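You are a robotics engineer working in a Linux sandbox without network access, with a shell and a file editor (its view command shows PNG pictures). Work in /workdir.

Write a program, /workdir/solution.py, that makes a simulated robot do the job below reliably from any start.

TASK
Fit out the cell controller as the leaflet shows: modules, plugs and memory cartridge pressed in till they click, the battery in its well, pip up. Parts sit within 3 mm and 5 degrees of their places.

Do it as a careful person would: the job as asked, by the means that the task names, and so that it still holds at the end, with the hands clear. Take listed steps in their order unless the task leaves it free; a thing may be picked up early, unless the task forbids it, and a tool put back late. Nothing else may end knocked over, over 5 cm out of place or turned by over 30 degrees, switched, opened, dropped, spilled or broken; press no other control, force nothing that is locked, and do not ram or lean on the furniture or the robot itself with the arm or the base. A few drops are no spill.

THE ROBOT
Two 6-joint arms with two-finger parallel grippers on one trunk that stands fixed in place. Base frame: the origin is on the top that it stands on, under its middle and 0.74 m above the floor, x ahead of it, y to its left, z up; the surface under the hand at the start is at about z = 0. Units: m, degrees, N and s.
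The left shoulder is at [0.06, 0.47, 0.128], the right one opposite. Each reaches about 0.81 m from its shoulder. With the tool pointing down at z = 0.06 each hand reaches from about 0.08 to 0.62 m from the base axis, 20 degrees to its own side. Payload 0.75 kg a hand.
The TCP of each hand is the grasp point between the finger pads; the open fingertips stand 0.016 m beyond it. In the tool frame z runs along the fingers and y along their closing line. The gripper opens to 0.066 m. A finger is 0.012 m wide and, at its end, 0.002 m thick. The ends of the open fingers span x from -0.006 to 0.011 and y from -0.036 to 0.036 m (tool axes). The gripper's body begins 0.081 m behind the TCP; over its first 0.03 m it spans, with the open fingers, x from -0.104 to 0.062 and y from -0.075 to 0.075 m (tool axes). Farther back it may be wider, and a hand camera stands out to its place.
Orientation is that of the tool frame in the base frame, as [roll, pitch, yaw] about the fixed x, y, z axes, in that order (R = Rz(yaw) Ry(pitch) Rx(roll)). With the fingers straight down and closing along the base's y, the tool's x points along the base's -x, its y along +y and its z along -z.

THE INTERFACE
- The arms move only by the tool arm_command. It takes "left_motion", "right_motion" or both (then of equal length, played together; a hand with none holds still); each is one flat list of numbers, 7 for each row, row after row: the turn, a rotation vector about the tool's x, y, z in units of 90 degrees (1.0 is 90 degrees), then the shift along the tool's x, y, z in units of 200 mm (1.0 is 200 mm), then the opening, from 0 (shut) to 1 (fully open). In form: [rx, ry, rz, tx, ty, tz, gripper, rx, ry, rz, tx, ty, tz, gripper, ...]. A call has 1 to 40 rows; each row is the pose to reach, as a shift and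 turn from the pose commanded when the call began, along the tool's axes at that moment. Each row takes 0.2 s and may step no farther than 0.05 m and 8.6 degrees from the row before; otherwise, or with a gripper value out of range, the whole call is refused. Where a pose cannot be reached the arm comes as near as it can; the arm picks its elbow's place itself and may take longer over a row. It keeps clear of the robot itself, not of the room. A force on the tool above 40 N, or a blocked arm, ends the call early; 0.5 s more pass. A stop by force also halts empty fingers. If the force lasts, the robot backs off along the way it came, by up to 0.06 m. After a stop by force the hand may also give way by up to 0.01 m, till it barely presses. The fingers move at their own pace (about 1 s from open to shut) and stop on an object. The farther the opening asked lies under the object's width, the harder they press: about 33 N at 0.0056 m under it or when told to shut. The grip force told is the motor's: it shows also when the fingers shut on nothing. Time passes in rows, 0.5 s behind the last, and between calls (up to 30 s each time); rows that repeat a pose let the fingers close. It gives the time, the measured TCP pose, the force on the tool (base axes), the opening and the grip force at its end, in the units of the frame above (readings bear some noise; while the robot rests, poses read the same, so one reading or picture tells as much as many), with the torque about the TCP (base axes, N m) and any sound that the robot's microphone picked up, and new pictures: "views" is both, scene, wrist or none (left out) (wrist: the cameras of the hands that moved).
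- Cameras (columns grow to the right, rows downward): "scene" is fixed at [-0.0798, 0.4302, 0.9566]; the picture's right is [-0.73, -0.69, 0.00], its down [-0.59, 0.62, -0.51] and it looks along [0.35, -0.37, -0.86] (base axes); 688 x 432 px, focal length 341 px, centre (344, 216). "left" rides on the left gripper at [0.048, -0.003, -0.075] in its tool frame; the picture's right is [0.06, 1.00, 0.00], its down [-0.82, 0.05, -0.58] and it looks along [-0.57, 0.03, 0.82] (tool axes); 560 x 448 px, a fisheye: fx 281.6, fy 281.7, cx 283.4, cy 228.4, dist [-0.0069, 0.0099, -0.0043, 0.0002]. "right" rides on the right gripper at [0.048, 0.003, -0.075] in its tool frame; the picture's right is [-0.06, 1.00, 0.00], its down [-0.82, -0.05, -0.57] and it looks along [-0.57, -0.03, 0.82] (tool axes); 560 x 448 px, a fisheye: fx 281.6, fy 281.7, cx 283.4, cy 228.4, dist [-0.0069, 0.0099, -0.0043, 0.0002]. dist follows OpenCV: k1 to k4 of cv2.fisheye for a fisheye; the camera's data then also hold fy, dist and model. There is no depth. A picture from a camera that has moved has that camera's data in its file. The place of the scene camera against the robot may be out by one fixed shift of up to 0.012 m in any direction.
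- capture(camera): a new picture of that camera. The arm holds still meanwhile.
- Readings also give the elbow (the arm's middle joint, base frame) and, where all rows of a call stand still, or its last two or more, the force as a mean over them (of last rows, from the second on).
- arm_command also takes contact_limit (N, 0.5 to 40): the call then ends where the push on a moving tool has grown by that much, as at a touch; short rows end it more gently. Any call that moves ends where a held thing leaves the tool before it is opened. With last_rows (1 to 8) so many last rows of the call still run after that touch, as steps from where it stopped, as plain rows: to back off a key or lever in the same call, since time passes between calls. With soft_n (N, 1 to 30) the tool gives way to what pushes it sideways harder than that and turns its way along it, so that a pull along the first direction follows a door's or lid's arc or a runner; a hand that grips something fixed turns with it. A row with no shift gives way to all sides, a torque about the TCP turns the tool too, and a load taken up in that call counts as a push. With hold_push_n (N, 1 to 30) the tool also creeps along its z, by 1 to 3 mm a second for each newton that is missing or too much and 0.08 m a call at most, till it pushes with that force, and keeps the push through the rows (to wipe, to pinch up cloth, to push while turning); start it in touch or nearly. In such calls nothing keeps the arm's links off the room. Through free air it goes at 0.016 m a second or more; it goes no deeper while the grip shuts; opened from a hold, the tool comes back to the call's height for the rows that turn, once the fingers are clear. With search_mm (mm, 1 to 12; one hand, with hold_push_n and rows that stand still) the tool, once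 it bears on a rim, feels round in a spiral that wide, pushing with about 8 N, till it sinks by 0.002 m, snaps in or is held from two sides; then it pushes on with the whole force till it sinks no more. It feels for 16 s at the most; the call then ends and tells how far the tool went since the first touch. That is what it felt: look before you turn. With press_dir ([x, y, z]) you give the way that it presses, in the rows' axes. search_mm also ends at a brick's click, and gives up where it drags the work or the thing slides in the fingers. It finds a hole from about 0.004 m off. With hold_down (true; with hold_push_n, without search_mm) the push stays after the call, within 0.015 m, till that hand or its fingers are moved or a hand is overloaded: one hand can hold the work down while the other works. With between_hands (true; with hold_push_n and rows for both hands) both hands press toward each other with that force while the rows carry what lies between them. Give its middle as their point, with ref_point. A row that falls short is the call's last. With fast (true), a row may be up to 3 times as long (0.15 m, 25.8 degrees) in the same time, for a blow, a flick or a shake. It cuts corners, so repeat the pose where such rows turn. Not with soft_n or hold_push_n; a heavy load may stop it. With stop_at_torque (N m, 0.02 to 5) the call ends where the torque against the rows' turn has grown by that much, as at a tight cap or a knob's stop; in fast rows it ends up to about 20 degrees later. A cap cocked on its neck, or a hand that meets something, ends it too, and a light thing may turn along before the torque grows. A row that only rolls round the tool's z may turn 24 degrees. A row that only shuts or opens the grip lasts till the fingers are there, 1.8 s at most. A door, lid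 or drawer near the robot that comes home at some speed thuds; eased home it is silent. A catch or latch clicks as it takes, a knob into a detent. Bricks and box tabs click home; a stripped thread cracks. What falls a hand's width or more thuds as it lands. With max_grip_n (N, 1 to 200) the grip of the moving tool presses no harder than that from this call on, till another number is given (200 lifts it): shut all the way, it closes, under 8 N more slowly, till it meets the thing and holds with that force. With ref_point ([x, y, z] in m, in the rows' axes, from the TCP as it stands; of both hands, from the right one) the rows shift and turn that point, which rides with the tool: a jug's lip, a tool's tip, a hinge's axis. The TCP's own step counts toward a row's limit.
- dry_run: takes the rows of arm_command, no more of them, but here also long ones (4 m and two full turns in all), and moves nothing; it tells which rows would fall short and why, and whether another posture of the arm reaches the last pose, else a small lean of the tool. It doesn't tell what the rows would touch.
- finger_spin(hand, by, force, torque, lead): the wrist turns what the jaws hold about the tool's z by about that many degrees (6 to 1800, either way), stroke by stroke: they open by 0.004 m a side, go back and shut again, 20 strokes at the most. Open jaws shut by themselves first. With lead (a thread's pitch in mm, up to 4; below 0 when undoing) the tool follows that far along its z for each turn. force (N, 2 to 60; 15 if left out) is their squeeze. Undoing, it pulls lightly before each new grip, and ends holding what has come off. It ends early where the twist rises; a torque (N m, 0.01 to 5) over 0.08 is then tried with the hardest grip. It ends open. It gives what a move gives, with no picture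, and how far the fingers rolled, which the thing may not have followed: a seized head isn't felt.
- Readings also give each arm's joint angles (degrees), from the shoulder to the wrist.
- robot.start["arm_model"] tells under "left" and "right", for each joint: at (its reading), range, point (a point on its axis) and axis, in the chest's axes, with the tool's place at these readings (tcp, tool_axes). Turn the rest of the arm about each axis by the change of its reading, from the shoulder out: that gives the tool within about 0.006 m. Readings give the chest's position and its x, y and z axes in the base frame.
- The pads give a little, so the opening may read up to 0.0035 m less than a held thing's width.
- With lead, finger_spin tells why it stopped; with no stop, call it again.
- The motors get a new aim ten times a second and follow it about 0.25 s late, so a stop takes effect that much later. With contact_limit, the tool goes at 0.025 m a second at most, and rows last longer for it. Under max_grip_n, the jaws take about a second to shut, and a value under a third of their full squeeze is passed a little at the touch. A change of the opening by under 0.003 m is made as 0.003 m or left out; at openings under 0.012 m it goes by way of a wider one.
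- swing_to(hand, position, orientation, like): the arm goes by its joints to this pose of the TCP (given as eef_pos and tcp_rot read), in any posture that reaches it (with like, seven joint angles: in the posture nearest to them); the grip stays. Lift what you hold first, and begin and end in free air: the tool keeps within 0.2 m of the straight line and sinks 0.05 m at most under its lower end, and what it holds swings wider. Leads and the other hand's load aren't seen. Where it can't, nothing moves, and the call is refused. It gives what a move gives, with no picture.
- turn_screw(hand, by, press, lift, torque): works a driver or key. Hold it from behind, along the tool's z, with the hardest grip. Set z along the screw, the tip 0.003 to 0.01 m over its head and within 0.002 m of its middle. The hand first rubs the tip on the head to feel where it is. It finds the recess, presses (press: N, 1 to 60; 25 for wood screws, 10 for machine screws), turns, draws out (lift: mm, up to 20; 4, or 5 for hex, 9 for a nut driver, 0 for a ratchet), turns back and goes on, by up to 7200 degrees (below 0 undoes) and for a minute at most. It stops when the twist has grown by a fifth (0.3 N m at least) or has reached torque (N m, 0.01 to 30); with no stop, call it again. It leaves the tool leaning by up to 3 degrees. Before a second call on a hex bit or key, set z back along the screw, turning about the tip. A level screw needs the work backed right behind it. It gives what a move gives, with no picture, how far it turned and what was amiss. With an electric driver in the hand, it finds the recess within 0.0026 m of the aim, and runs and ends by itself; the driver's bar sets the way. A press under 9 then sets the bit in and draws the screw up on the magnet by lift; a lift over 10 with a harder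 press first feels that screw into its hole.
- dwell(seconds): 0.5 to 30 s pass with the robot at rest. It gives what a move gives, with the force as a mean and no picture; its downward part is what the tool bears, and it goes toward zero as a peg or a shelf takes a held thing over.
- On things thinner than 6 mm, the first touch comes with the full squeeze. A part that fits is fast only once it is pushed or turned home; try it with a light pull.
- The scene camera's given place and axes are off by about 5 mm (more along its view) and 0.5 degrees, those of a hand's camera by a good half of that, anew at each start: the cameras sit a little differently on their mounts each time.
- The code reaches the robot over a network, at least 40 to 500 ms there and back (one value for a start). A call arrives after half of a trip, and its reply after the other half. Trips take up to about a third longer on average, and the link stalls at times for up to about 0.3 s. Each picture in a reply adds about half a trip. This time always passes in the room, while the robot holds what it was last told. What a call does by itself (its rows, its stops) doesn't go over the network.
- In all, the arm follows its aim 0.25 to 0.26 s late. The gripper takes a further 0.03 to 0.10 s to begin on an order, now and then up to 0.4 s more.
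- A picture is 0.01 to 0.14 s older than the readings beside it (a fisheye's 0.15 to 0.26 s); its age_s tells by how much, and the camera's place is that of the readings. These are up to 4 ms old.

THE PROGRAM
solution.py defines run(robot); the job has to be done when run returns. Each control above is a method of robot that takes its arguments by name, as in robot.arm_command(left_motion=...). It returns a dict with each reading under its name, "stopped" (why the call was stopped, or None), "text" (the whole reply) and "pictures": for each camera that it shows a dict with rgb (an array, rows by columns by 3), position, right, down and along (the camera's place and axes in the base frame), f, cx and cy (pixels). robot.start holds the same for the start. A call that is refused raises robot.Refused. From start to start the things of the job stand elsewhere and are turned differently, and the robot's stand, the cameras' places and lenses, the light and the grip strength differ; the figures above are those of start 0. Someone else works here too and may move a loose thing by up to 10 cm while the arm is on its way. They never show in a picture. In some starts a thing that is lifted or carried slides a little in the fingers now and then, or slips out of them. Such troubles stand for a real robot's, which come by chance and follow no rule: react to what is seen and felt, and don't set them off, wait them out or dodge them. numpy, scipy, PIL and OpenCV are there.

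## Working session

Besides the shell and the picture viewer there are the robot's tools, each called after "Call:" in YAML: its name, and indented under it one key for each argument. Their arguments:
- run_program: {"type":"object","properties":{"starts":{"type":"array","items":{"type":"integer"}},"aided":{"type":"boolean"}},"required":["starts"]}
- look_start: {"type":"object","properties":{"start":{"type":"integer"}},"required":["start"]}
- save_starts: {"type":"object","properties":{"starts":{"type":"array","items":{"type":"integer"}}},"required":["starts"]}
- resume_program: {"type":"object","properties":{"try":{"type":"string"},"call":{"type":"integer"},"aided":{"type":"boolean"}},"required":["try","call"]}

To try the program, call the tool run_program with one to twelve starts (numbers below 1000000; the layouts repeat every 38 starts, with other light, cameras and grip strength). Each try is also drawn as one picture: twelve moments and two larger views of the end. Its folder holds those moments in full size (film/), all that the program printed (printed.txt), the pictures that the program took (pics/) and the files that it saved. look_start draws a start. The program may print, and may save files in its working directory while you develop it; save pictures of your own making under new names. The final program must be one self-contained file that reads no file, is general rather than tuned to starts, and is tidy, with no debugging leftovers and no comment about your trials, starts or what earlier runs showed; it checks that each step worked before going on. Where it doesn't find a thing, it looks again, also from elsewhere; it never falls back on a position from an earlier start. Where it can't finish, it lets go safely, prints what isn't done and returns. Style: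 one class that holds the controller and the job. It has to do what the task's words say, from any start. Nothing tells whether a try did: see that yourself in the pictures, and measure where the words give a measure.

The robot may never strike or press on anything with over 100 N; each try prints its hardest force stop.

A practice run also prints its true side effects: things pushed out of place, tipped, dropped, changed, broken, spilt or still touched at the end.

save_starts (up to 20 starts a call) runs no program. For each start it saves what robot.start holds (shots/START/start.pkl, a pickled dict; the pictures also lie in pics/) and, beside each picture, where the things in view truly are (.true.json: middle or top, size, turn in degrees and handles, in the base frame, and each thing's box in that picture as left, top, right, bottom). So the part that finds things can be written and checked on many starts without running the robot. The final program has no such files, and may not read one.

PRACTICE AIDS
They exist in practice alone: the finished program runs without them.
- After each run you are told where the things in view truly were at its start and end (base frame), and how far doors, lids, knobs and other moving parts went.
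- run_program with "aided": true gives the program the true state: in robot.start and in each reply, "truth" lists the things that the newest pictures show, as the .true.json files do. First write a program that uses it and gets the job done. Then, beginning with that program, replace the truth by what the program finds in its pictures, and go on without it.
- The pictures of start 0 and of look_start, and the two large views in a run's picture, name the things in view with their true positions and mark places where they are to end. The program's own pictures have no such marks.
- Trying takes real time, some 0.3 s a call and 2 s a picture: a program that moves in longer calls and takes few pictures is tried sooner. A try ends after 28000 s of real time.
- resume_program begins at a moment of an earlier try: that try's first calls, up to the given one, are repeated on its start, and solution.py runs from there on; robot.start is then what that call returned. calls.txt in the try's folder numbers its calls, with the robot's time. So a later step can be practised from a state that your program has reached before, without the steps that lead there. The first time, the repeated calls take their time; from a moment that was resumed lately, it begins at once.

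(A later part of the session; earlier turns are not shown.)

```bash
cd /workdir && cat src/c_eye.py src/d_parts.py
```

```text
    # ---------------------------------------------------------------- pictures

    def picture(self, hand):
        """The hand's newest picture, with the arm's state."""
        shots = self.reply.get("pictures") or {}
        view = dict(shots.pop(hand) if hand in shots else self.robot.capture(camera=hand)["pictures"][hand])
        view.update(hand=hand, reading=self.reading[hand] + self.lash[hand], width=self.reply[hand + "_grip_width"])
        view["smooth"] = cv2.GaussianBlur(view["rgb"].astype(np.float32), (0, 0), 0.7)
        view["open"] = self.unhidden(view)
        return view

    def unhidden(self, view, fingers=True):
        """The pixels that show the room, and not the lens's rim or the fingers."""
        mask = np.zeros(view["rgb"].shape[:2], np.uint8)
        cv2.circle(mask, (int(view["cx"]), int(view["cy"])), int(1.06 * view["f"]), 1, -1)
        mask[:4] = mask[-20:] = mask[:, :4] = mask[:, -4:] = 0
        back = inv(self.lens(view["hand"]))
        rim = 3 + int(view["f"] / 0.09 * np.sqrt(self.covariance[7, 7] + self.covariance[25, 25]) * MM / 2)
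        for finger in self.fingers(view["width"]) * fingers:
            for z in np.unique(finger[:, 2]):
                pixels = self.project(view, apply(back, finger[abs(finger[:, 2] - z) < 0.009]))
                hull = cv2.convexHull(np.int32(pixels))
                cv2.fillConvexPoly(mask, hull, 0)
                cv2.polylines(mask, [hull], True, 0, 2 * rim)
        return mask > 0

    def camera(self, view):
        hand = view["hand"]
        return self.tool(hand, view["reading"] + self.errors[hand][:6]) @ self.lens(hand)

    @staticmethod
    def project(view, points):
        """Pixels of points given in the camera's frame."""
        radius = np.hypot(points[..., 0], points[..., 1]) + 1e-12
        angle = np.arctan2(radius, points[..., 2])
        bent = angle * np.polyval(np.r_[view["dist"][::-1], 1], angle ** 2) / radius
        return points[..., :2] * bent[..., None] * (view["f"], view["fy"]) + (view["cx"], view["cy"])

    @staticmethod
    def look_up(image, pixels):
        """Values of an image at pixels; nought outside."""
        column, row = np.moveaxis(np.rint(pixels).astype(int), -1, 0)
        inside = (column >= 0) & (row >= 0) & (column < image.shape[1]) & (row < image.shape[0])
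        values = image[row * inside, column * inside]
        values[~inside] = 0
        return values

    def flatten(self, view, image, T, xs, ys):
        """The image as it would lie on the plane z = 0 of T, which is given from the camera."""
        x, y = np.meshgrid(xs, ys)
        pixels = self.project(view, apply(T, np.stack([x, y, 0 * x], -1))).astype(np.float32)
        return cv2.remap(image, pixels[..., 0], pixels[..., 1], cv2.INTER_LINEAR)

    @staticmethod
    def shaded(points, eye, boxes):
        """Which points the boxes hide from the eye."""
        ray = unit(eye - points) + 1e-9
        near = (boxes[None, :, 0] + 0.1 * MM - points[:, None]) / ray[:, None]
        far = (boxes[None, :, 1] - 0.1 * MM - points[:, None]) / ray[:, None]
        enter, leave = np.minimum(near, far).max(-1), np.maximum(near, far).min(-1)
        return ((leave > enter) & (leave > 0)).any(1)

    def edge_candidates(self, view, pixels, normals, steps, reach):
        """The strongest edges across each sample: their offsets in pixels and their quality."""
        offsets = np.arange(-reach - 1.5, reach + 1.51, 0.5)
        profile = 0
        for side in (-1.5, 0, 1.5):
            at = pixels[:, None] + offsets[:, None] * normals[:, None] + side * normals[:, None, ::-1] * (1, -1)
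            profile = profile + cv2.remap(view["smooth"], *np.float32(np.moveaxis(at, -1, 0)), cv2.INTER_CUBIC) / 3
        slope = (profile[:, 2:] - profile[:, :-2]) / (profile.mean(1, keepdims=True) + 12)
        slope = np.where(steps.any(1)[:, None], (slope * steps[:, None]).sum(-1), np.linalg.norm(slope, axis=-1))
        before, peak, after = slope[:, :-2], slope[:, 1:-1], slope[:, 2:]
        offsets = offsets[2:-2] + 0.25 * (before - after) / np.minimum(before - 2 * peak + after, -1e-9)
        strength = np.where((peak >= before) & (peak > after) & (peak > 0), peak, 0)
        best = np.argsort(-strength, 1)[:, :4]
        strength = np.take_along_axis(strength, best, 1)
        quality = strength ** 2 / (strength ** 2 + 0.03 ** 2) * (0.5 + 0.5 * strength / (strength[:, :1] + 1e-9))
        return np.take_along_axis(offsets, best, 1), quality

    def fit(self, view, start, edges, solids, covariance, guesses=60):
        """Fits a model's edges to the picture, from the pose start (given from the camera) with that covariance.

        solids: (pose from the model, boxes) of what may hide edges.
        Returns the pose, the picture's information on it, and the share of the edges that were met."""
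        prior, root, moved = np.linalg.inv(covariance), np.linalg.cholesky(covariance), np.zeros(6)
        for coarse in (True, False, False):
            T = start @ from_twist(moved)
            eye = inv(T)[:3, 3]
            shown = edges(eye) if callable(edges) else edges
            shown = shown[self.look_up(view["open"], self.project(view, apply(T, shown[:, :3])))]
            for place, boxes in solids:
                shown = shown[~self.shaded(apply(inv(place), shown[:, :3]), apply(inv(place), eye), boxes)]
            if len(shown) < 12:
                return start, np.zeros((6, 6)), 0.0
            points = shown[:, :3]
            pixels = self.project(view, apply(T, points))
            rates = np.stack([self.project(view, apply(T, points + 1e-5 * d)) - pixels for d in (X, Y, Z)], -1) / 1e-5
            normals = unit(np.einsum("nij,nj->ni", rates, shown[:, 3:6]))[:, ::-1] * (-1, 1)
            rates = np.einsum("ni,nij->nj", normals, rates)
            side = np.where((rates * shown[:, 6:9]).sum(1) < 0, -1, 1)[:, None]
            J = np.c_[rates, np.cross(points, rates)] * side
            reach = np.clip(np.ceil(2.5 * np.linalg.norm(J @ root, axis=1).mean()), 3, 14) if coarse else 3
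            offsets, quality = self.edge_candidates(view, pixels, normals * side, shown[:, 9:], reach)
            tries = self.random.normal(size=(guesses if coarse else 1, 6)) @ root.T
            tries[0] = 0
            products = (J[:, :, None] * J[:, None]).reshape(-1, 36)
            for width in (3, 3, 2, 2, 2, 1.4, 1.4, 1, 1) if coarse else (1, 1, 0.7, 0.7):
                miss = offsets - (tries @ J.T)[..., None]
                match = quality * np.exp(-0.5 * (miss / width) ** 2)
                weight = 0.25 / width ** 2 / (match.sum(-1) + 0.15)
                information = ((match.sum(-1) * weight) @ products).reshape(-1, 6, 6)
                pull = ((match * miss).sum(-1) * weight) @ J - (tries + moved) @ prior
                tries = tries + 1.3 * np.linalg.solve(information + prior, pull[..., None])[..., 0]
            best = np.argmax(match.max(-1).sum(1) - ((tries + moved) @ prior * (tries + moved)).sum(1))
            moved = moved + tries[best]
        return start @ from_twist(moved), information[best], match[best].max(-1).mean()

    # ---------------------------------------------------------------- the rack, and calibration on it

    def rack_model(self):
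        edges = [outline(-139.5, 139.5, -55.2, 50.2, 3, "metal", 8), outline(-115.8, 115.8, -41.5, 33.4, RACK_TOP, step=8)]
        boxes = [box(-115.8, 115.8, -41.5, -26.7, 0, 20.2), box(-115.8, 115.8, 26.7, 33.4, 0, 20.2),
                 box(-115.8, 115.8, -41.5, -28.5, 0, RACK_TOP), box(-115.8, 115.8, 28.5, 33.4, 0, RACK_TOP)]
        wall = -115.8
        for x, width, label in zip(SLOTS.values(), SLOT_WIDTHS, LABELS):
            left, right = x - width / 2 - 0.7, x + width / 2 + 0.7
            edges += [outline(left + 1.7, right - 1.7, -38.5, -30.5, RACK_TOP, label),
                      outline(left, right, -26.7, 26.7, 20.2, step=8), outline(left, right, -26.7, 26.7, RACK_FLOOR, step=8),
                      outline(x - 6.9, x + 6.9, 7.4, 15.1, 19.3)]
            boxes += [box(wall, left, -27, 27, 0, 20.2), box(wall + 1.2, left - 1.2, -27, 27, 0, RACK_TOP)]
            wall = right
        boxes += [box(wall, 115.8, -27, 27, 0, 20.2), box(wall + 1.2, 115.8, -27, 27, 0, RACK_TOP)]
        return np.vstack(edges), np.array(boxes)

    def label_rows(self, view, guess, reach, count):
        """Places near the guess where blue, red, green and yellow lie in a row, as poses of the rack from the camera."""
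        middle = pose(np.array([49, -34.5, RACK_TOP]) * MM)
        plane = guess @ middle
        xs, ys = np.arange(-reach - 0.07, reach + 0.07, 0.002), np.arange(-reach - 0.02, reach + 0.02, 0.002)
        flat = self.flatten(view, view["smooth"], plane, xs, ys) + 4
        r, g, b = np.moveaxis(flat / flat.sum(-1, keepdims=True), -1, 0)
        maps = [cv2.blur(np.clip(m, 0, 0.15), (9, 3)) for m in (b - g, r - g, g - np.maximum(r, b), np.minimum(r, g) - b)]
        shapes = [(yaw, size) for yaw in range(-20, 21, 2) for size in (0.9, 0.95, 1, 1.05, 1.1)]
        scores = np.ones((len(shapes),) + r.shape, np.float32)
        for score, (yaw, size) in zip(scores, shapes):
            for i, m in enumerate(maps):
                shift = turn(Z, yaw)[:2, 0] * size * 15.5 * (1.5 - i)
                score *= cv2.warpAffine(m, np.c_[np.eye(2), shift], m.shape[::-1]) + 0.003
        best = scores.max(0)
        for _ in range(count):
            _, top, _, (column, row) = cv2.minMaxLoc(best)
            if top < 0.04 ** 4:
                return
            yaw, size = shapes[scores[:, row, column].argmax()]
            cv2.circle(best, (column, row), 15, 0, -1)
            place = apply(plane, np.array([xs[column], ys[row], 0])) / size
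            yield pose(place, plane[:3, :3] @ turn(Z, yaw)) @ inv(middle)

    def search_rack(self, view, guess, reach, count=1):
        """Finds the rack by its labels, then by all its edges."""
        edges, boxes = self.rack_model()
        labels = edges[(abs(edges[:, 1] + 0.0345) < 0.0045) & (edges[:, 2] > 0.021) & edges[:, 9:].any(1)]
        middle = pose(np.array([49, -34.5, RACK_TOP]) * MM)
        found = []
        for T in self.label_rows(view, guess, reach, count):
            loose = spread([4, 4, 8, 3, 3, 3], middle)
            for part in (labels[labels[:, 0] > -0.012], labels, edges, edges):
                T, information, score = self.fit(view, T, part, [(pose(), boxes)], loose)
                loose = np.linalg.inv(information / 6 + np.linalg.inv(spread([4, 4, 8, 3, 3, 3], middle)))
            found.append((T, information, score))
        return max(found, key=lambda f: f[2], default=(None, None, 0))

    def camera_rates(self, hand, q):
        """The camera's pose, and its twist for a change of each calibrated figure and of the rack's place."""
        points, axes, T = chain(q)
        local = T @ self.lens(hand)
        back, camera = adjoint(inv(local)), self.seat(hand) @ local
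        J = np.zeros((6, 39))
        first = 18 * HANDS.index(hand)
        J[:, first:first + 18] = np.hstack([back @ np.c_[np.cross(points, axes), axes].T * TWIST_UNIT[3],
                                            np.diag(TWIST_UNIT), back * TWIST_UNIT])
        J[:, 36:] = -(adjoint(inv(camera) @ self.rack) * TWIST_UNIT)[:, [0, 1, 5]]
        return camera, J

    def calibrate(self, view, T, information):
        """Adds a sighting of the rack and fits both arms' errors and the rack's place to all sightings."""
        A = adjoint(T)
        noise = A @ np.linalg.inv(information + np.eye(6)) @ A.T + spread([0.5, 0.5, 0.5, 0.15, 0.15, 0.15])
        self.sightings.append((view["hand"], view["reading"], T, np.linalg.inv(noise)))
        prior = 1 / np.r_[ARM_SPREAD, ARM_SPREAD, 1e3, 1e3, 1e3] ** 2
        for step in range(3):
            H, pull = np.diag(prior), -prior * np.r_[self.errors["left"], self.errors["right"], 0, 0, 0]
            for hand, reading, seen, weight in self.sightings:
                camera, J = self.camera_rates(hand, reading + self.errors[hand][:6])
                miss = to_twist(inv(camera) @ self.rack @ inv(seen))
                weight = weight / (1 + miss @ weight @ miss / 12) if step else weight
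                H, pull = H + J.T @ weight @ J, pull + J.T @ weight @ miss
            change = np.linalg.solve(H, pull)
            self.errors = {"left": self.errors["left"] + change[:18], "right": self.errors["right"] + change[18:36]}
            self.rack = self.rack @ pose(np.r_[change[36:38] * MM, 0], turn(Z, change[38]))
        self.covariance = np.linalg.inv(H)

    # ---------------------------------------------------------------- finding the parts

    def colours(self, view):
        """For each colour, how likely each pixel has it."""
        if "colours" not in view:
            pixels = view["smooth"][::3, ::3][view["open"][::3, ::3]]
            r, g, b = np.log(pixels + 6).T
            table = (abs(r - g + 0.33) < 0.16) & (abs(b - g - 0.03) < 0.11) & (g > 4.5)
            if table.sum() > 1700:
                self.table_colour[view["hand"]] = np.median(pixels[table], 0)
            r, g, b = np.moveaxis(np.log((view["smooth"] + 80) / (self.table_colour[view["hand"]] + 80)), -1, 0)
            view["tint"] = np.stack([r - g, b - g, g], -1)
            weights = np.float32(list(COLOURS.values()))
            scores = np.tensordot(weights[:, :3], view["tint"], (1, 2)) + weights[:, 3, None, None]
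            odds = np.exp(scores - scores.max(0))
            view["colours"] = dict(zip(COLOURS, odds * view["open"] / odds.sum(0)))
        return view["colours"]

    @staticmethod
    def layers(name):
        """A part as a stack of convex layers, each with its colour (None: any)."""
        (x, y, z), (_, colour, cap) = HALF[name], PARTS[name]
        colour, split = colour if colour in COLOURS else "grey", z - cap * MM
        if "battery" in name:
            ring = np.array([turn(Z, a)[:, 0] for a in range(0, 360, 30)])
            stack = [(None, 0.8 * x * ring, -z, -z), (colour, x * ring, -z, z), (None, 0.8 * x * ring, z, z)]
        else:
            ring = CORNERS[::2] * (x, y, 0)
            stack = [("grey", ring, -z, split), (colour, ring, split, z)][int(split < -z + MM):]
        return [(tone, np.vstack([ring + low * Z, ring + high * Z])) for tone, ring, low, high in stack]

    @staticmethod
    def resting(name, place, rest, yaw):
        return pose((*place[:2], abs(RESTS[rest][2]) @ HALF[name]), turn(Z, yaw) @ RESTS[rest])

    def on_level(self, view, pixels, height):
        """The points at that height which the pixels show."""
        bent = (pixels - (view["cx"], view["cy"])) / (view["f"], view["fy"])
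        angle = np.linalg.norm(bent, axis=-1, keepdims=True) + 1e-9
        camera = self.camera(view)
        rays = np.concatenate([np.sin(angle) * bent / angle, np.cos(angle)], -1) @ camera[:3, :3].T
        return camera[:3, 3] + rays * (height - camera[2, 3]) / np.minimum(rays[..., 2:], -0.05)

    def match(self, view, name, poses, reach):
        """Slides the part's coloured shape in each pose over the picture; gives the scores and the shifted poses."""
        camera, maps, layers = self.camera(view), self.colours(view), self.layers(name)
        back = inv(camera)
        size = np.linalg.norm(HALF[name])
        scale = min(1.0, 15 * np.linalg.norm(poses[0][:3, 3] - camera[:3, 3]) / (size * view["f"]))
        half, slack = 21, int(np.ceil(reach / size * 15)) + 1
        centre = self.project(view, apply(back, poses[0][:3, 3]))
        crop = np.c_[scale * np.eye(2), half + slack - scale * centre]
        tones = {tone for tone, _ in layers if tone}
        patch = {key: cv2.warpAffine(np.float32(image), crop, (2 * (half + slack) + 1,) * 2)
                 for key, image in [(tone, maps[tone]) for tone in tones | {"table"}] + [("open", view["open"])]}
        patch["other"] = 0.5 * patch["table"] + 0.5 * (patch["open"] - sum(patch[tone] for tone in tones))
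        results = []
        for T in poses:
            middle = self.project(view, apply(back, T[:3, 3]))
            drawn = np.zeros((2 * half + 1,) * 2, np.uint8)
            height = apply(inv(T), camera[:3, 3])[2]
            for index in np.argsort([-abs(height - corners[:, 2].mean()) for _, corners in layers]):
                pixels = (self.project(view, apply(back @ T, layers[index][1])) - middle) * scale + half
                cv2.fillConvexPoly(drawn, cv2.convexHull(np.int32((pixels + 0.07 * (half - pixels) / 2) * 16)), int(index) + 1, shift=4)
            areas = [(tone, np.isin(drawn, [i + 1 for i, layer in enumerate(layers) if layer[0] == tone])) for tone in tones]
            areas = [(tone, area) for tone, area in areas if area.sum() > 0.12 * np.count_nonzero(drawn)]
            areas.append(("other", (cv2.dilate(drawn, np.ones((7, 7))) > 0) & (drawn == 0)))
            score = 1
            for tone, area in areas:
                kernel = np.float32(area / (area.sum() + 1e-6))
                met, shown = (cv2.matchTemplate(patch[key], kernel, cv2.TM_CCORR) for key in (tone, "open"))
                score = score * (met + 0.02) / (0.75 * shown + 0.27)
            _, top, _, spot = cv2.minMaxLoc(score)
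            place = self.on_level(view, centre + (np.array(spot) - slack) / scale, T[2, 3])
            results.append((top, pose(place, T[:3, :3])))
        return results

    @staticmethod
    def top_edges(name):
        """The edges within a part's top: a plug's holes and screws, a module's sockets."""
        top, edges = HALF[name][2] / MM, []
        if "plug" in name:
            for y in (-9.1, 0, 9.1) if "supply" in name else (np.arange(6) - 2.5) * 5.1:
                edges += [circle(x, y, top, 1.65, "dark", 6) for x in (-4.05, 4.05)] + [circle(0, y, top, 1.2, "light", 4)]
        if "battery" in name:
            edges.append(circle(0, 0, top - 0.8, 5.6, count=14))
        for other, (slot, x, y, _, yaw) in SEATS.items():
            if "module" not in other and name == slot + " module":
                dx, dy, _ = abs(turn(Z, yaw)) @ HALF[other] / MM + 1.4
                edges.append(circle(x, y, top, dx, count=18) if "battery" in other else outline(x - dx, x + dx, y - dy, y + dy, top, step=3))
        return edges

    def part_edges(self, name, eye):
        """The edges of a part that an eye at that place (in the part's frame) sees."""
        (x, y, z), (_, colour, cap) = HALF[name] / MM, PARTS[name]
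        top = z - ("battery" in name)  # the pip stands above the rim
        if "battery" in name:
            ring = [x * turn(Z, heading(eye) + a)[:, 0] for a in range(0, 360, 20)]
        else:
            ring = [np.array(corner) for corner in ((x, y, 0), (-x, y, 0), (-x, -y, 0), (x, -y, 0))]
        sides = [(a, b, unit(np.cross(b - a, Z))) for a, b in zip(ring, ring[1:] + ring[:1])]
        facing = [normal @ (eye / MM - a) > 0 for a, _, normal in sides]
        step, edges = 4 if z > 20 else 2, []
        for (a, b, normal), front, before in zip(sides, facing, facing[-1:] + facing):
            if front != before or (front and len(ring) == 4):
                edges.append(edge(a - z * Z, a + top * Z, normal, step=step))
            for end in (-z, top):
                if front or (eye[2] / MM - end) * end > 0:
                    edges.append(edge(a + end * Z, b + end * Z, normal, step=step))
            if front and cap < 2 * z:
                edges.append(edge(a + (z - cap) * Z, b + (z - cap) * Z, Z, colour, step))
        if unit(eye / MM - z * Z)[2] > 0.35 and np.linalg.norm(eye) < 0.17:
            edges += self.top_edges(name)
        return np.vstack(edges)

    def fit_lying(self, view, name, T, sigma):
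        """Refines the pose of a part that rests on the table; gives the pose and the share of its edges that were met."""
        camera = self.camera(view)
        level = pose(axes=T[:3, :3].T)
        others = [(inv(T) @ place, np.array([(-HALF[other], HALF[other])])) for other, place in self.where.items()
                  if other != name and np.linalg.norm(place[:3, 3] - T[:3, 3]) < 0.12]
        spin = 0.01 if "battery" in name and abs(T[2, 2]) > 0.5 else 2.5 * sigma
        seen, _, score = self.fit(view, inv(camera) @ T, lambda eye: self.part_edges(name, eye), others,
                                  spread([sigma, sigma, 0.7, 0.3, 0.3, spin], level), 30)
        axes = levelled((camera @ seen)[:3, :3])
        return pose(self.on_level(view, self.project(view, seen[:3, 3]), T[2, 3]), axes), score

    def tints(self, view, T, points):
        """The tint at points of a part, and whether most of them show."""
        self.colours(view)
        pixels = self.project(view, apply(inv(self.camera(view)) @ T, points * MM))
        tint = cv2.remap(view["tint"], *np.float32(np.moveaxis(pixels, -1, 0)), cv2.INTER_LINEAR)
        return tint, self.look_up(view["open"], pixels).mean() > 0.8

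    def brightness(self, view, name, T):
        """How much brighter than the table the part's lighter half is."""
        return np.percentile(self.tints(view, T, 0.5 * CORNERS[None] * HALF[name] / MM)[0][..., 2], 75)

    def marks(self, view, name, T):
        """How well the part's marks bear out that its top is where T has it: over 1 is sure, under -1 surely not."""
        half, colour, cap = HALF[name] / MM, *PARTS[name][1:]
        eye = apply(inv(T), self.camera(view)[:3, 3]) / MM
        facing = (abs(eye) - half) / np.linalg.norm(eye)
        if "plug" in name:
            x, y = np.meshgrid(np.arange(-2, 2.1), np.arange(-12, 12.1, 0.5))
            tint, shown = self.tints(view, T, np.stack([x, y, 0 * x + np.sign(eye[2]) * half[2]], -1))
            screws = (tint - cv2.GaussianBlur(tint, (1, 0), sigmaX=0, sigmaY=4)).mean(1).std(0).sum()
            return np.sign(eye[2]) * np.log(screws / 0.03 + 0.01) * 2 * np.clip(4 * facing[2], 0, 1) * shown
        if "battery" in name:
            tint, shown = self.tints(view, T, circle(0, 0, np.sign(eye[2]) * 12, 3, count=12)[None, :, :3] / MM)
            return np.sign(eye[2]) * np.clip((0.12 - np.median(tint[..., 1])) / 0.04, -2, 2) * np.clip(4 * facing[2], 0, 1) * shown
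        axis = int(facing[1] > facing[0] and "module" in name)
        across, offset = np.meshgrid(np.linspace(-0.7, 0.7, 12) * half[1 - axis], [-4, -3, -2, 2, 3, 4])
        points = np.sign(eye[axis]) * half[axis] * np.eye(3)[axis] + across[..., None] * np.eye(3)[1 - axis]
        tint, shown = self.tints(view, T, points + (offset + (half[2] - cap if "module" in name else -6))[..., None] * Z)
        step = tint[3:].mean(0) - tint[:3].mean(0)
        step = np.c_[step[:, 0] + step[:, 2], step[:, 2], step[:, 1] + step[:, 2]]
        step = step @ unit(np.array(STEPS[colour], float))
        usual = 0.09 if colour == "light" else 0.04
        return (np.median(step) if "module" in name else step.mean()) / usual * shown * (facing[axis] > 0.15)

    def lettering(self, view, T):
        """How much more print a module's top bears at the back, where it belongs, than at the front."""
        x, y = np.meshgrid(np.arange(-9, 9.1, 0.5), np.arange(14.5, 20.6, 0.5))
        amounts = []
        for side in (1, -1):
            tint, shown = self.tints(view, T, np.stack([x, side * y, 0 * x + 29], -1))
            green = tint[..., 2] - tint[..., 2].mean(0)
            amounts.append((green - green.mean(1, keepdims=True)).std() + 0.01 if shown else np.nan)
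        return np.nan_to_num(np.log(amounts[0] / amounts[1]))

    def recognise(self, view, name, place, reach, rests):
        """The part's best pose near that place in the picture, with the merit of its shape and the verdict of its marks."""
        capped = "module" in name and PARTS[name][1] in COLOURS
        found = []
        for rest in rests:
            on_end = rest in ("upright", "head")
            yaws = [0] if "battery" in name and on_end else range(0, 360 if capped and not on_end else 180, 15)
            score, T = max(self.match(view, name, [self.resting(name, place, rest, yaw) for yaw in yaws], reach), key=lambda f: f[0])
            if score < 0.4 or (PARTS[name][1] == "white" and self.brightness(view, name, T) < -0.08):
                continue
            turns = (0,) if len(yaws) != 12 else (0, 180) if PARTS[name][1] in COLOURS else (0, 90, 180, 270)
            for angle in turns:
                fitted, edges = self.fit_lying(view, name, pose(T[:3, 3], turn(Z, angle) @ T[:3, :3]), 2.5)
                found.append((fitted, score + edges, self.marks(view, name, fitted)))
        return max(found, key=lambda f: 8 * f[1] + min(f[2], 3) + 0.02 * f[2], default=(None, 0, 0))
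```

```bash
cd /workdir && cat src/e_find.py src/f_plan.py
```

```text
    # ---------------------------------------------------------------- looking round

    def viewpoints(self, hand, target, distances, leans, bearings=(-180, 180), count=200):
        """Tool poses from which the camera sees the target."""
        pick = self.random.uniform
        for _ in range(count):
            axes = turn(Z, pick(*bearings)) @ turn(Y, pick(*leans)) @ turn(Z, pick(-180, 180)) @ DOWN
            ray = unit(np.array([pick(-0.25, 0.05), pick(-0.1, 0.1), 1]))
            yield pose(target - axes @ (pick(*distances) * ray + self.lens(hand)[:3, 3]), axes)

    def look_from(self, hand, poses, value=lambda q: 0, gap=0.015):
        """Goes to the best of the poses that is clear, and gives the picture from there."""
        obstacles = self.obstacles(hand)
        postures = [q for q in (self.joints_for(hand, T) for T in poses) if self.slack(hand, q) > 0]
        for q in sorted(postures, key=lambda q: abs(q - self.joints(hand)).max() / 100 - value(q)):
            if min(self.clearance(hand, q, obstacles)) > gap:
                self.take_turn(hand)
                self.widen(hand, 0.066)
                path = self.route(hand, self.joints(hand), q, obstacles)
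                if path is not None and self.accepted(hand, path):
                    self.require(self.follow(hand, path, views="wrist"))
                    return self.picture(hand)
        return None

    def find_leaflet(self, views):
        """Fits the rim of the leaflet's white face to the pictures; tells whether its foot and a side were seen."""
        rim = outline(-210, 210, 4, 300, 0, step=20)
        probes = apply(LEAFLET_FACE, rim[:, :3] + np.array([4, 12, 30, -4, -12, -30])[:, None, None] * MM * rim[:, 6:9])
        mean, deviation = np.array([self.rack[0, 3] + 0.3, self.rack[1, 3], -90]), np.array([0.08, 0.12, 12])
        for view in views:
            self.colours(view)
            view["white"] = np.clip((view["tint"] @ (1, -1, 0) - 0.05) / 0.07, 0, 1) * (view["tint"][..., 2] > -0.35)
        for _ in range(6):
            tries = mean + deviation * self.random.normal(size=(1000, 3))
            points = np.array([apply(pose((x, y, 0), turn(Z, yaw)), probes) for x, y, yaw in tries])
            scores = 0
            for view in views:
                pixels = self.project(view, apply(inv(self.camera(view)), points))
                white, shown = self.look_up(view["white"], pixels), self.look_up(view["open"], pixels)
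                scores = scores + ((white[:, :3] - white[:, 3:]) * shown[:, :3] * shown[:, 3:]).mean(1)
            best = np.argsort(-scores.sum(1))[:15]
            mean, deviation = tries[best].mean(0), 1.2 * tries[best].std(0)
        foot, left, right = [scores[best[0], rim[:, 6:9] @ inward > 0.9].mean() for inward in (Y, X, -X)]
        self.note("leaflet", mean, foot, left, right)  #D
        if foot > 0.5 and left + right > 0.5:
            self.leaflet = pose((*mean[:2], 0), turn(Z, mean[2]))
        return self.leaflet is not None

    def sight_rack(self, view):
        """Finds the rack in the picture, and calibrates on it."""
        camera = self.camera(view)
        if self.rack is None:
            T, information, score = self.search_rack(view, inv(camera) @ pose((0.24, 0, 0), turn(Z, -90)), 0.16, 3)
        else:
            T, information, score = self.search_rack(view, inv(camera) @ self.rack, 0.05, 2)
        self.note("rack %.2f" % score, score and self.rack is not None and to_twist(T @ inv(self.rack) @ camera) / TWIST_UNIT)  #D
        if score < 0.52:
            return False
        if self.rack is None:
            self.rack = pose((camera @ T)[:3, 3] * (1, 1, 0), turn(Z, heading((camera @ T)[:3, 0])))
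        self.calibrate(view, T, information)
        return True

    def find_workplace(self):
        """Finds the rack and the leaflet from well back, where the hands have room in any case."""
        for hand in HANDS:
            self.require(self.slide(hand, pose((0.22, self.tool(hand)[1, 3], 0.27), self.tool(hand)[:3, :3]), 1.0))
        views = []
        for hand, pitch, yaw in (("left", 0, 0), ("left", 6, -22), ("left", 12, 15), ("left", -15, 0),
                                 ("right", 0, 0), ("right", 6, 22), ("right", 12, -15), ("right", -15, 0)):
            self.take_turn(hand)
            place = (0.19, 0.17 * SHOULDER[hand][1], 0.25)
            self.travel(hand, pose(place, turn(Z, yaw) @ turn(Y, -pitch) @ DOWN), views="wrist")
            view = self.picture(hand)
            if self.sight_rack(view):
                views.append(view)
                if len(views) > 1 and self.find_leaflet(views):
                    return
        raise Trouble("the rack and the leaflet are not to be seen")

    def calibrate_arm(self, hand):
        """Looks at the rack from the postures that tell most about the arm's errors."""
        weight = np.linalg.inv(spread([0.7, 0.7, 0.7, 0.2, 0.2, 0.2]))

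        def gain(q):
            J = self.camera_rates(hand, q)[1]
            return np.linalg.slogdet(np.eye(6) + weight @ J @ self.covariance @ J.T)[1]

        target, good = apply(self.rack, np.array([0.03, -0.01, 0.02])), 0
        for _ in range(16):
            view = self.look_from(hand, self.viewpoints(hand, target, (0.18, 0.3), (0, 40), count=300), gain, 0.03)
            good += view is not None and self.sight_rack(view)
            if good == 8:
                return
        if good < 4:
            raise Trouble(f"the {hand} camera does not see the rack")

    def missing(self):
        return [name for name in PARTS if name not in self.where and name != self.load]

    def lose(self, name, place):
        self.note("lost", name, place)  #D
        self.where.pop(name, None)
        self.inspected.discard(name)
        self.last_seen[name] = place

    def rests(self, name, doubting=False):
        """The ways in which to expect a part to rest."""
        if doubting or name in self.tumbled:
            return ("upright", "side", "head") if "battery" in name else tuple(RESTS)
        if name in self.where:
            up = self.where[name][2, :3]
            return (max(RESTS, key=lambda rest: RESTS[rest][2] @ (abs(up[0]), abs(up[1]), up[2])),)
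        return ("upright",) if "battery" in name else ("side", "upright") if name in self.last_seen else ("side",)

    def patches(self, view, sought):
        """Colours, places and sizes of the patches that nothing but a sought part accounts for."""
        eye, (height, width) = self.camera(view)[:3, 3], view["open"].shape
        ground = self.on_level(view, np.mgrid[2:width:4, 2:height:4].T, 0.004)
        rays = ground + np.linspace(0, 0.9, 16)[:, None, None, None] ** 2 * (eye - ground)
        free = (self.distance(rays, self.obstacles(view["hand"], sought)).min(0) > 0.003) & self.on_table(ground)
        free = cv2.resize(np.uint8(free), (width, height), interpolation=cv2.INTER_NEAREST)
        for tone in list(COLOURS)[1:]:
            mask = cv2.morphologyEx(free * (self.colours(view)[tone] > 0.5), cv2.MORPH_OPEN, np.ones((3, 3)))
            _, _, stats, centres = cv2.connectedComponentsWithStats(mask)
            for area, place in zip(stats[1:, 4], self.on_level(view, centres[1:], 0.015)):
                far = np.linalg.norm(place - eye)
                if far < 0.48:
                    yield tone, place, np.sqrt(area) * far / view["f"]

    def spot(self, view, sought, doubting):
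        """Clues to the sought parts in the picture: weight (over one is sure), name and pose."""
        for tone, place, size in self.patches(view, sought):
            for name in sought:
                bulk, colour = np.cbrt(np.prod(2 * HALF[name])), PARTS[name][1]
                if tone == (colour if colour in COLOURS else "grey") and 0.4 < size / bulk < 1.7:
                    reach = (0.6 if "module" in name and tone != "grey" else 0.4) * bulk
                    T, merit, verdict = self.recognise(view, name, place, reach, self.rests(name, doubting))
                    if merit > 1.1 and (verdict > 2 or "module" not in name):
                        yield merit - 0.43 + 0.06 * (min(verdict, 8) - 4) * ("module" in name), name, T

    def weigh(self, clues, sought):
        """Gives each sought part the place of its best clue that no better one claims; tells which parts stay in doubt."""
        chosen = {}
        for weight, name, T in sorted(clues, key=lambda clue: -clue[0] - 0.4 * ("module" in clue[1])):
            if name not in chosen and not any(np.all(abs(apply(inv(near), T[:3, 3])) < HALF[other] + HALF[name][0])
                                              for other, (_, near) in chosen.items()):
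                chosen[name] = weight, T
        self.where = {name: T for name, T in self.where.items() if name not in sought}
        self.where.update({name: T for name, (_, T) in chosen.items()})
        return [name for name in sought if name not in chosen or chosen[name][0] < 1]

    def look_over(self, points, interest):
        """Takes a picture that shows much of what is of interest at those points; gives it, and the points that it shows."""
        sides = {hand: interest * (np.linalg.norm(points - SHOULDER[hand], axis=1) < 0.56) for hand in HANDS}
        hand = max(HANDS, key=lambda h: sides[h].sum() * (2.5 if h == self.working else 1))
        optics = dict(self.robot.start["pictures"][hand], hand=hand, width=0.066)
        mask = self.unhidden(optics)

        def shown(q):
            local = apply(inv(self.tool(hand, q) @ self.lens(hand)), points)
            return self.look_up(mask, self.project(optics, local)) * (np.linalg.norm(local, axis=1) < 0.4)

        targets = self.random.choice(points, 40, p=sides[hand] / sides[hand].sum())
        poses = [T for target in targets for T in self.viewpoints(hand, target, (0.2, 0.32), (0, 40), count=8)]
        view = self.look_from(hand, poses, lambda q: 6 * interest @ shown(q) / sides[hand].sum(), 0.025)
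        return view, shown(self.joints(hand))

    def survey(self):
        """Looks over the table till each part has a place; most where one has gone missing or is in doubt."""
        points = np.array([(x, y, 0.01) for x in np.arange(-0.06, 0.7, 0.04) for y in np.arange(-0.6, 0.61, 0.04)])
        points = points[self.on_table(points) & (self.distance(points, self.obstacles(self.working, PARTS)) > 0.01)]
        unseen = np.exp(-(np.linalg.norm(points - (0.25, 0, 0), axis=1) / 0.6) ** 4)
        sought = doubtful = self.missing()
        clues, patience = [], 3 + len(sought)
        for count in range(36):
            if count == 22 and self.missing():
                self.inspected.clear()
                sought = doubtful = [name for name in PARTS if name not in self.fitted]
            hints = [(self.where[name][:3, 3], 0.04) if name in self.where else (self.last_seen[name], 0.13)
                     for name in doubtful if name in self.where or name in self.last_seen]
            interest = unseen * (bool(self.missing()) + 1e-6 + sum(
                40 * np.exp(-(np.linalg.norm((points - place)[:, :2], axis=1) / radius) ** 2) for place, radius in hints))
            view, shown = self.look_over(points, interest)
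            if view is not None:
                unseen[shown] *= 0.2
                clues += self.spot(view, doubtful, count >= patience)
                doubtful = self.weigh(clues, sought)
                self.note("survey", count, "doubt", doubtful, "missing", self.missing())  #D
            if not doubtful or (count >= patience and not self.missing()):
                [self.note_pose("spot", name, self.where[name]) for name in sought]  #D
                return
        if self.missing():
            raise Trouble("not found: " + ", ".join(self.missing()))

    def review(self, view):
        """Gives up the loose parts whose places show bare table."""
        bare = cv2.erode(np.uint8(self.colours(view)["table"] > 0.6), np.ones((9, 9)))
        back = inv(self.camera(view))
        for name, T in list(self.where.items()):
            local = apply(back @ T, 0.6 * CORNERS * HALF[name])
            if name not in self.fitted and np.linalg.norm(local[0]) < 0.25 and self.look_up(bare, self.project(view, local)).all():
                self.lose(name, T[:3, 3])

    def inspect(self, name):
        """Looks at a part closely, till it is sure where the part lies and which end is its top."""
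        misses = 0
        for count in range(7):
            T = self.where[name]
            bearing = heading(T[:3, 2]) + 180 * (count % 2)
            bearings = (bearing - 35, bearing + 35) if count % 3 else (-180, 180)
            leans = (20 + 3 * count, 40 + 3 * count)
            hands = sorted(HANDS, key=lambda h: np.linalg.norm(T[:3, 3] - SHOULDER[h]) - 0.15 * (h == self.working))
            views = (self.look_from(h, self.viewpoints(h, T[:3, 3], (0.15, 0.21), leans, bearings)) for h in hands)
            view = next(filter(None, views), None)
            if view is None:
                continue
            self.review(view)
            if self.missing():
                return
            seen, merit, verdict = self.recognise(view, name, T[:3, 3], 0.02, self.rests(name, misses > 1))
            self.note_pose("inspect %.2f %.1f" % (merit, verdict), name, seen)  #D
            if merit < 1.1 or verdict < -1:
                misses += 1
                continue
            self.where[name] = seen
            if verdict > (2.5 if "module" in name else 0.8):
                self.inspected.add(name)
                return
        self.lose(name, self.where[name][:3, 3])
        raise Trouble("it cannot be made out")

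    # ---------------------------------------------------------------- choosing grips and places

    @staticmethod
    def seat_of(name):
        """Where a part belongs, in the rack's frame."""
        module, x, y, z, yaw = SEATS[name]
        return pose(np.array([SLOTS[module] + x, y, z]) * MM, turn(Z, yaw))

    @staticmethod
    def grip_at(name, T, across, tilt):
        """The tool pose that takes a part across that direction; with a positive tilt the camera side is up."""
        level = np.c_[np.cross(Z, across), across, -Z]
        axes = level @ turn(Y, tilt)
        depth = 0.008
        for face in (-Z, np.sign(tilt) * level[:, 0])[:1 + (tilt in TURNING_TILTS)]:
            extent = abs(face @ T[:3, :3]) @ HALF[name]
            depth = min(depth, (extent - 0.0032 - 0.0047 * abs(axes[:, 0] @ face)) / (axes[:, 2] @ face))
        if tilt == 0 and T[2, 2] > 0.9:
            depth = GRIP_DEPTH[name.split()[-1]] * MM - HALF[name][2]
        return pose(T[:3, 3] + (depth - 0.016) * axes[:, 2] - 0.002 * axes[:, 0], axes)

    @staticmethod
    def gap(name, grip):
        """The width of the part between the fingers; grip: the part in the tool's frame."""
        return 2 * HALF[name][np.argmax(abs(grip[1, :3]))]

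    @staticmethod
    def squared(name, grip):
        """The grip once the fingers have turned the part parallel to their pads, and centred it."""
        axis = np.argmax(abs(grip[1, :3]))
        if "battery" in name and axis < 2:
            across = unit(Y - grip[1, 2] * grip[:3, 2])
        else:
            across = grip[:3, axis] * np.sign(grip[1, axis])
        turned = pose(axes=swing(across, Y)) @ grip
        return pose(-turned[1, 3] * Y) @ turned

    def span(self, name, grip):
        """The opening with which to come down to a grip."""
        skew = np.linalg.norm(to_twist(grip @ inv(self.squared(name, grip)))[3:])
        return min(self.gap(name, grip) + 0.014 + 0.03 * skew, 0.066)

    @staticmethod
    def hover(name, T, tool):
        """The tool pose above a grip, with the fingertips clear of the part."""
        top = T[2, 3] + abs(T[2, :3]) @ HALF[name]
        return pose((top + 0.018 - apply(tool, 0.016 * Z)[2]) * Z) @ tool

    def ease(self, hand, tool, obstacles, width, rise=0.04, room=0.014):
        """How well the hand can come down to that pose: over nought if it can, one if with room to spare."""
        postures = [self.joints_for(hand, pose(up * Z) @ tool) for up in (0, rise)]
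        slack = min(self.slack(hand, q) for q in postures)
        if slack < 0:
            return -1
        beside, below = np.min([self.clearance(hand, q, obstacles, width) for q in postures], 0)
        return -1 if below < 0 else min(1, slack, beside / room)

    def grips(self, name, T, tilts, skews=(0,)):
        """Tool poses that take a part at T, each with its tilt."""
        if "battery" in name and abs(T[2, 2]) > 0.9:
            directions = [turn(Z, angle)[:, 0] for angle in range(0, 360, 30)]
        elif "battery" in name:
            directions = [sign * np.cross(Z, T[:3, 2]) for sign in (-1, 1)]
        else:
            directions = [sign * T[:3, axis] for axis in range(3) for sign in (-1, 1) if abs(T[2, axis]) < 0.5]
        return [(self.grip_at(name, T, turn(Z, skew) @ unit(across * (1, 1, 0)), tilt), tilt)
                for across in directions for tilt in tilts for skew in skews]

    def plain_grips(self, name, T):
        """Grips for taking a part elsewhere: the tool pose, and the axes in which it is set down."""
        return [(tool, T[:3, :3]) for tool, _ in self.grips(name, T, (0, 20, -20, -40))]

    def odd_grips(self, name, T):
        """Grips for a part in a corner: askew, far tilted, or near one end."""
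        skew, found = 10 if "module" in name else 22, []
        for tool, _ in self.grips(name, T, (0, 20, 40, -20, -40, -52), (0, skew, -skew)):
            along = unit(np.cross(Z, tool[:3, 1]))
            spare = max(HALF[name][np.argmax(abs(along @ T[:3, :3]))] - 0.009, 0)
            found += [(pose(shift * along) @ tool, T[:3, :3]) for shift in {-spare, 0, spare}]
        return found

    def turning_grips(self, name, T):
        """Grips with which a part can be set down a quarter turn nearer to upright."""
        turned = [(tool, turn(tool[:3, 1], -90 * np.sign(tilt)) @ T[:3, :3]) for tool, tilt in self.grips(name, T, TURNING_TILTS)]
        return [(tool, axes) for tool, axes in turned if axes[2, 2] > T[2, 2] + 0.5]

    def open_grips(self, name, T, grips):
        """Those of the grips that a hand can take, the easiest first: ease, hand, tool pose and axes."""
        found = []
        for hand in HANDS:
            obstacles = self.obstacles(hand, (name,))
            for tool, axes in grips:
                found.append((self.ease(hand, tool, obstacles, self.span(name, inv(tool) @ T)), hand, tool, axes))
        return sorted((grip for grip in found if grip[0] > 0), key=lambda grip: 0.2 * grip[2][2, 2] - grip[0])

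    def fitting_grips(self, name, T):
        """The ways in which a part at T can be taken and fitted: ease, hand, tool pose and the pose at its seat."""
        seat, round_part = self.rack @ self.seat_of(name), "battery" in name
        grips = [(tool, None) for tool, _ in self.grips(name, T, (0,)) if round_part or abs(tool[:3, 1] @ T[:3, 1]) > 0.9]
        for ease, hand, tool, _ in self.open_grips(name, T, grips if T[2, 2] > 0.9 else []):
            grip = inv(tool) @ T
            goals = [pose(seat[:3, 3], turn(Z, angle) @ seat[:3, :3] @ DOWN @ grip[:3, :3]) for angle in (0, 180)]
            for goal in goals if round_part else [seat]:
                obstacles, width = self.obstacles(hand, (name,)), self.gap(name, grip) + 0.006
                reach = self.ease(hand, pose(0.002 * Z) @ goal @ inv(grip), obstacles, width, 0.08, 1e-6)
                if reach > 0:
                    yield min(ease, 0.3 + 0.7 * reach), hand, tool, goal

    def moves_left(self, name, T):
        """A rough count of the moves that a part at T needs before it can be fitted."""
        away = np.linalg.norm((self.rack @ self.seat_of(name) - T)[:2, 3])
        grips = self.fitting_grips(name, T) if T[2, 2] > 0.9 else self.open_grips(name, T, self.turning_grips(name, T))
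        ease = max((grip[0] for grip in grips), default=0)
        return 2 * (1 - T[2, 2]) + (1 - ease if ease > 0.25 else 1.5) + away

    def places(self, name, hand, grip, axes):
        """The best poses on the table for setting down a part held by that grip, turned about z from axes; with their costs."""
        obstacles, near = self.obstacles(hand, (name,)), self.rack @ self.seat_of(name)
        spots = near[:3, 3] * (1, 1, 0) + self.random.normal(size=(1500, 3)) * (0.14, 0.2, 0) + abs(axes[2]) @ HALF[name] * Z
        radius, found = np.linalg.norm((abs(axes) @ HALF[name])[:2]) + 0.015, []
        for spot in spots[self.on_table(spots, 0.1) & (self.distance(spots, obstacles) > radius)]:
            T = pose(spot, turn(Z, self.random.uniform(0, 360)) @ axes)
            ease = self.ease(hand, T @ inv(grip), obstacles, self.span(name, grip))
            if ease > 0.3:
                found.append((0.5 * (1 - ease) + self.moves_left(name, T), T))
                if len(found) == 60:
                    break
        return sorted(found, key=lambda place: place[0])[:4]

    def moves(self, name, grips, count):
        """Ways to set a part down elsewhere with the easiest of those grips, the best first: hand, tool pose and goal."""
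        T, found = self.where[name], []
        grips = self.open_grips(name, T, grips)
        for hand in HANDS:
            for ease, _, tool, axes in [grip for grip in grips if grip[1] == hand][:count]:
                for cost, goal in self.places(name, hand, self.squared(name, inv(tool) @ T), axes):
                    way = 0.3 * np.linalg.norm((goal - T)[:2, 3]) + 0.1 * (hand != self.working)
                    found.append((cost + way + 0.5 * (1 - ease) + 0.3 * tool[2, 2], hand, tool, goal))
        return [move[1:] for move in sorted(found, key=lambda move: move[0])]

    def first_feasible(self, name, moves):
        """The first move for which the hand has a way to the grip, and on to the goal, that the robot accepts."""
        T, ways = self.where[name], {}
        for hand, tool, goal in moves:
            obstacles, above = self.obstacles(hand, (name,)), self.hover(name, T, tool)
            key, end = (hand, tool.tobytes()), goal @ inv(self.squared(name, inv(tool) @ T))
            if ways.get(key, []) is None:
                continue
            self.take_turn(hand)
            there = self.route(hand, self.joints(hand), self.joints_for(hand, above), obstacles)
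            if key not in ways:
                ways[key] = there if there is not None and self.accepted(hand, [*there, *self.line(hand, above, tool)]) else None
            if ways[key] is not None and there is not None:
                over = pose(0.07 * Z) @ end
                onward = self.route(hand, there[-1], self.joints_for(hand, over), obstacles)
                if onward is not None and self.accepted(hand, [*there[::3], *onward, *self.line(hand, over, end)]):
                    return hand, tool, goal
        return None

    def plan(self, name):
        """The hand, grip and goal that bring a part into its seat, or nearer to being fitted; and whether it is the seat."""
        T = self.where[name]
        move = self.first_feasible(name, [grip[1:] for grip in sorted(self.fitting_grips(name, T), key=lambda grip: -grip[0])])
        if move:
            return *move, True
        for grips, count in ((self.turning_grips, 2), (self.plain_grips, 2), (self.odd_grips, 8)):
            move = self.first_feasible(name, self.moves(name, grips(name, T), count))
            if move:
                return *move, False
        raise Trouble("no grip is free")
```

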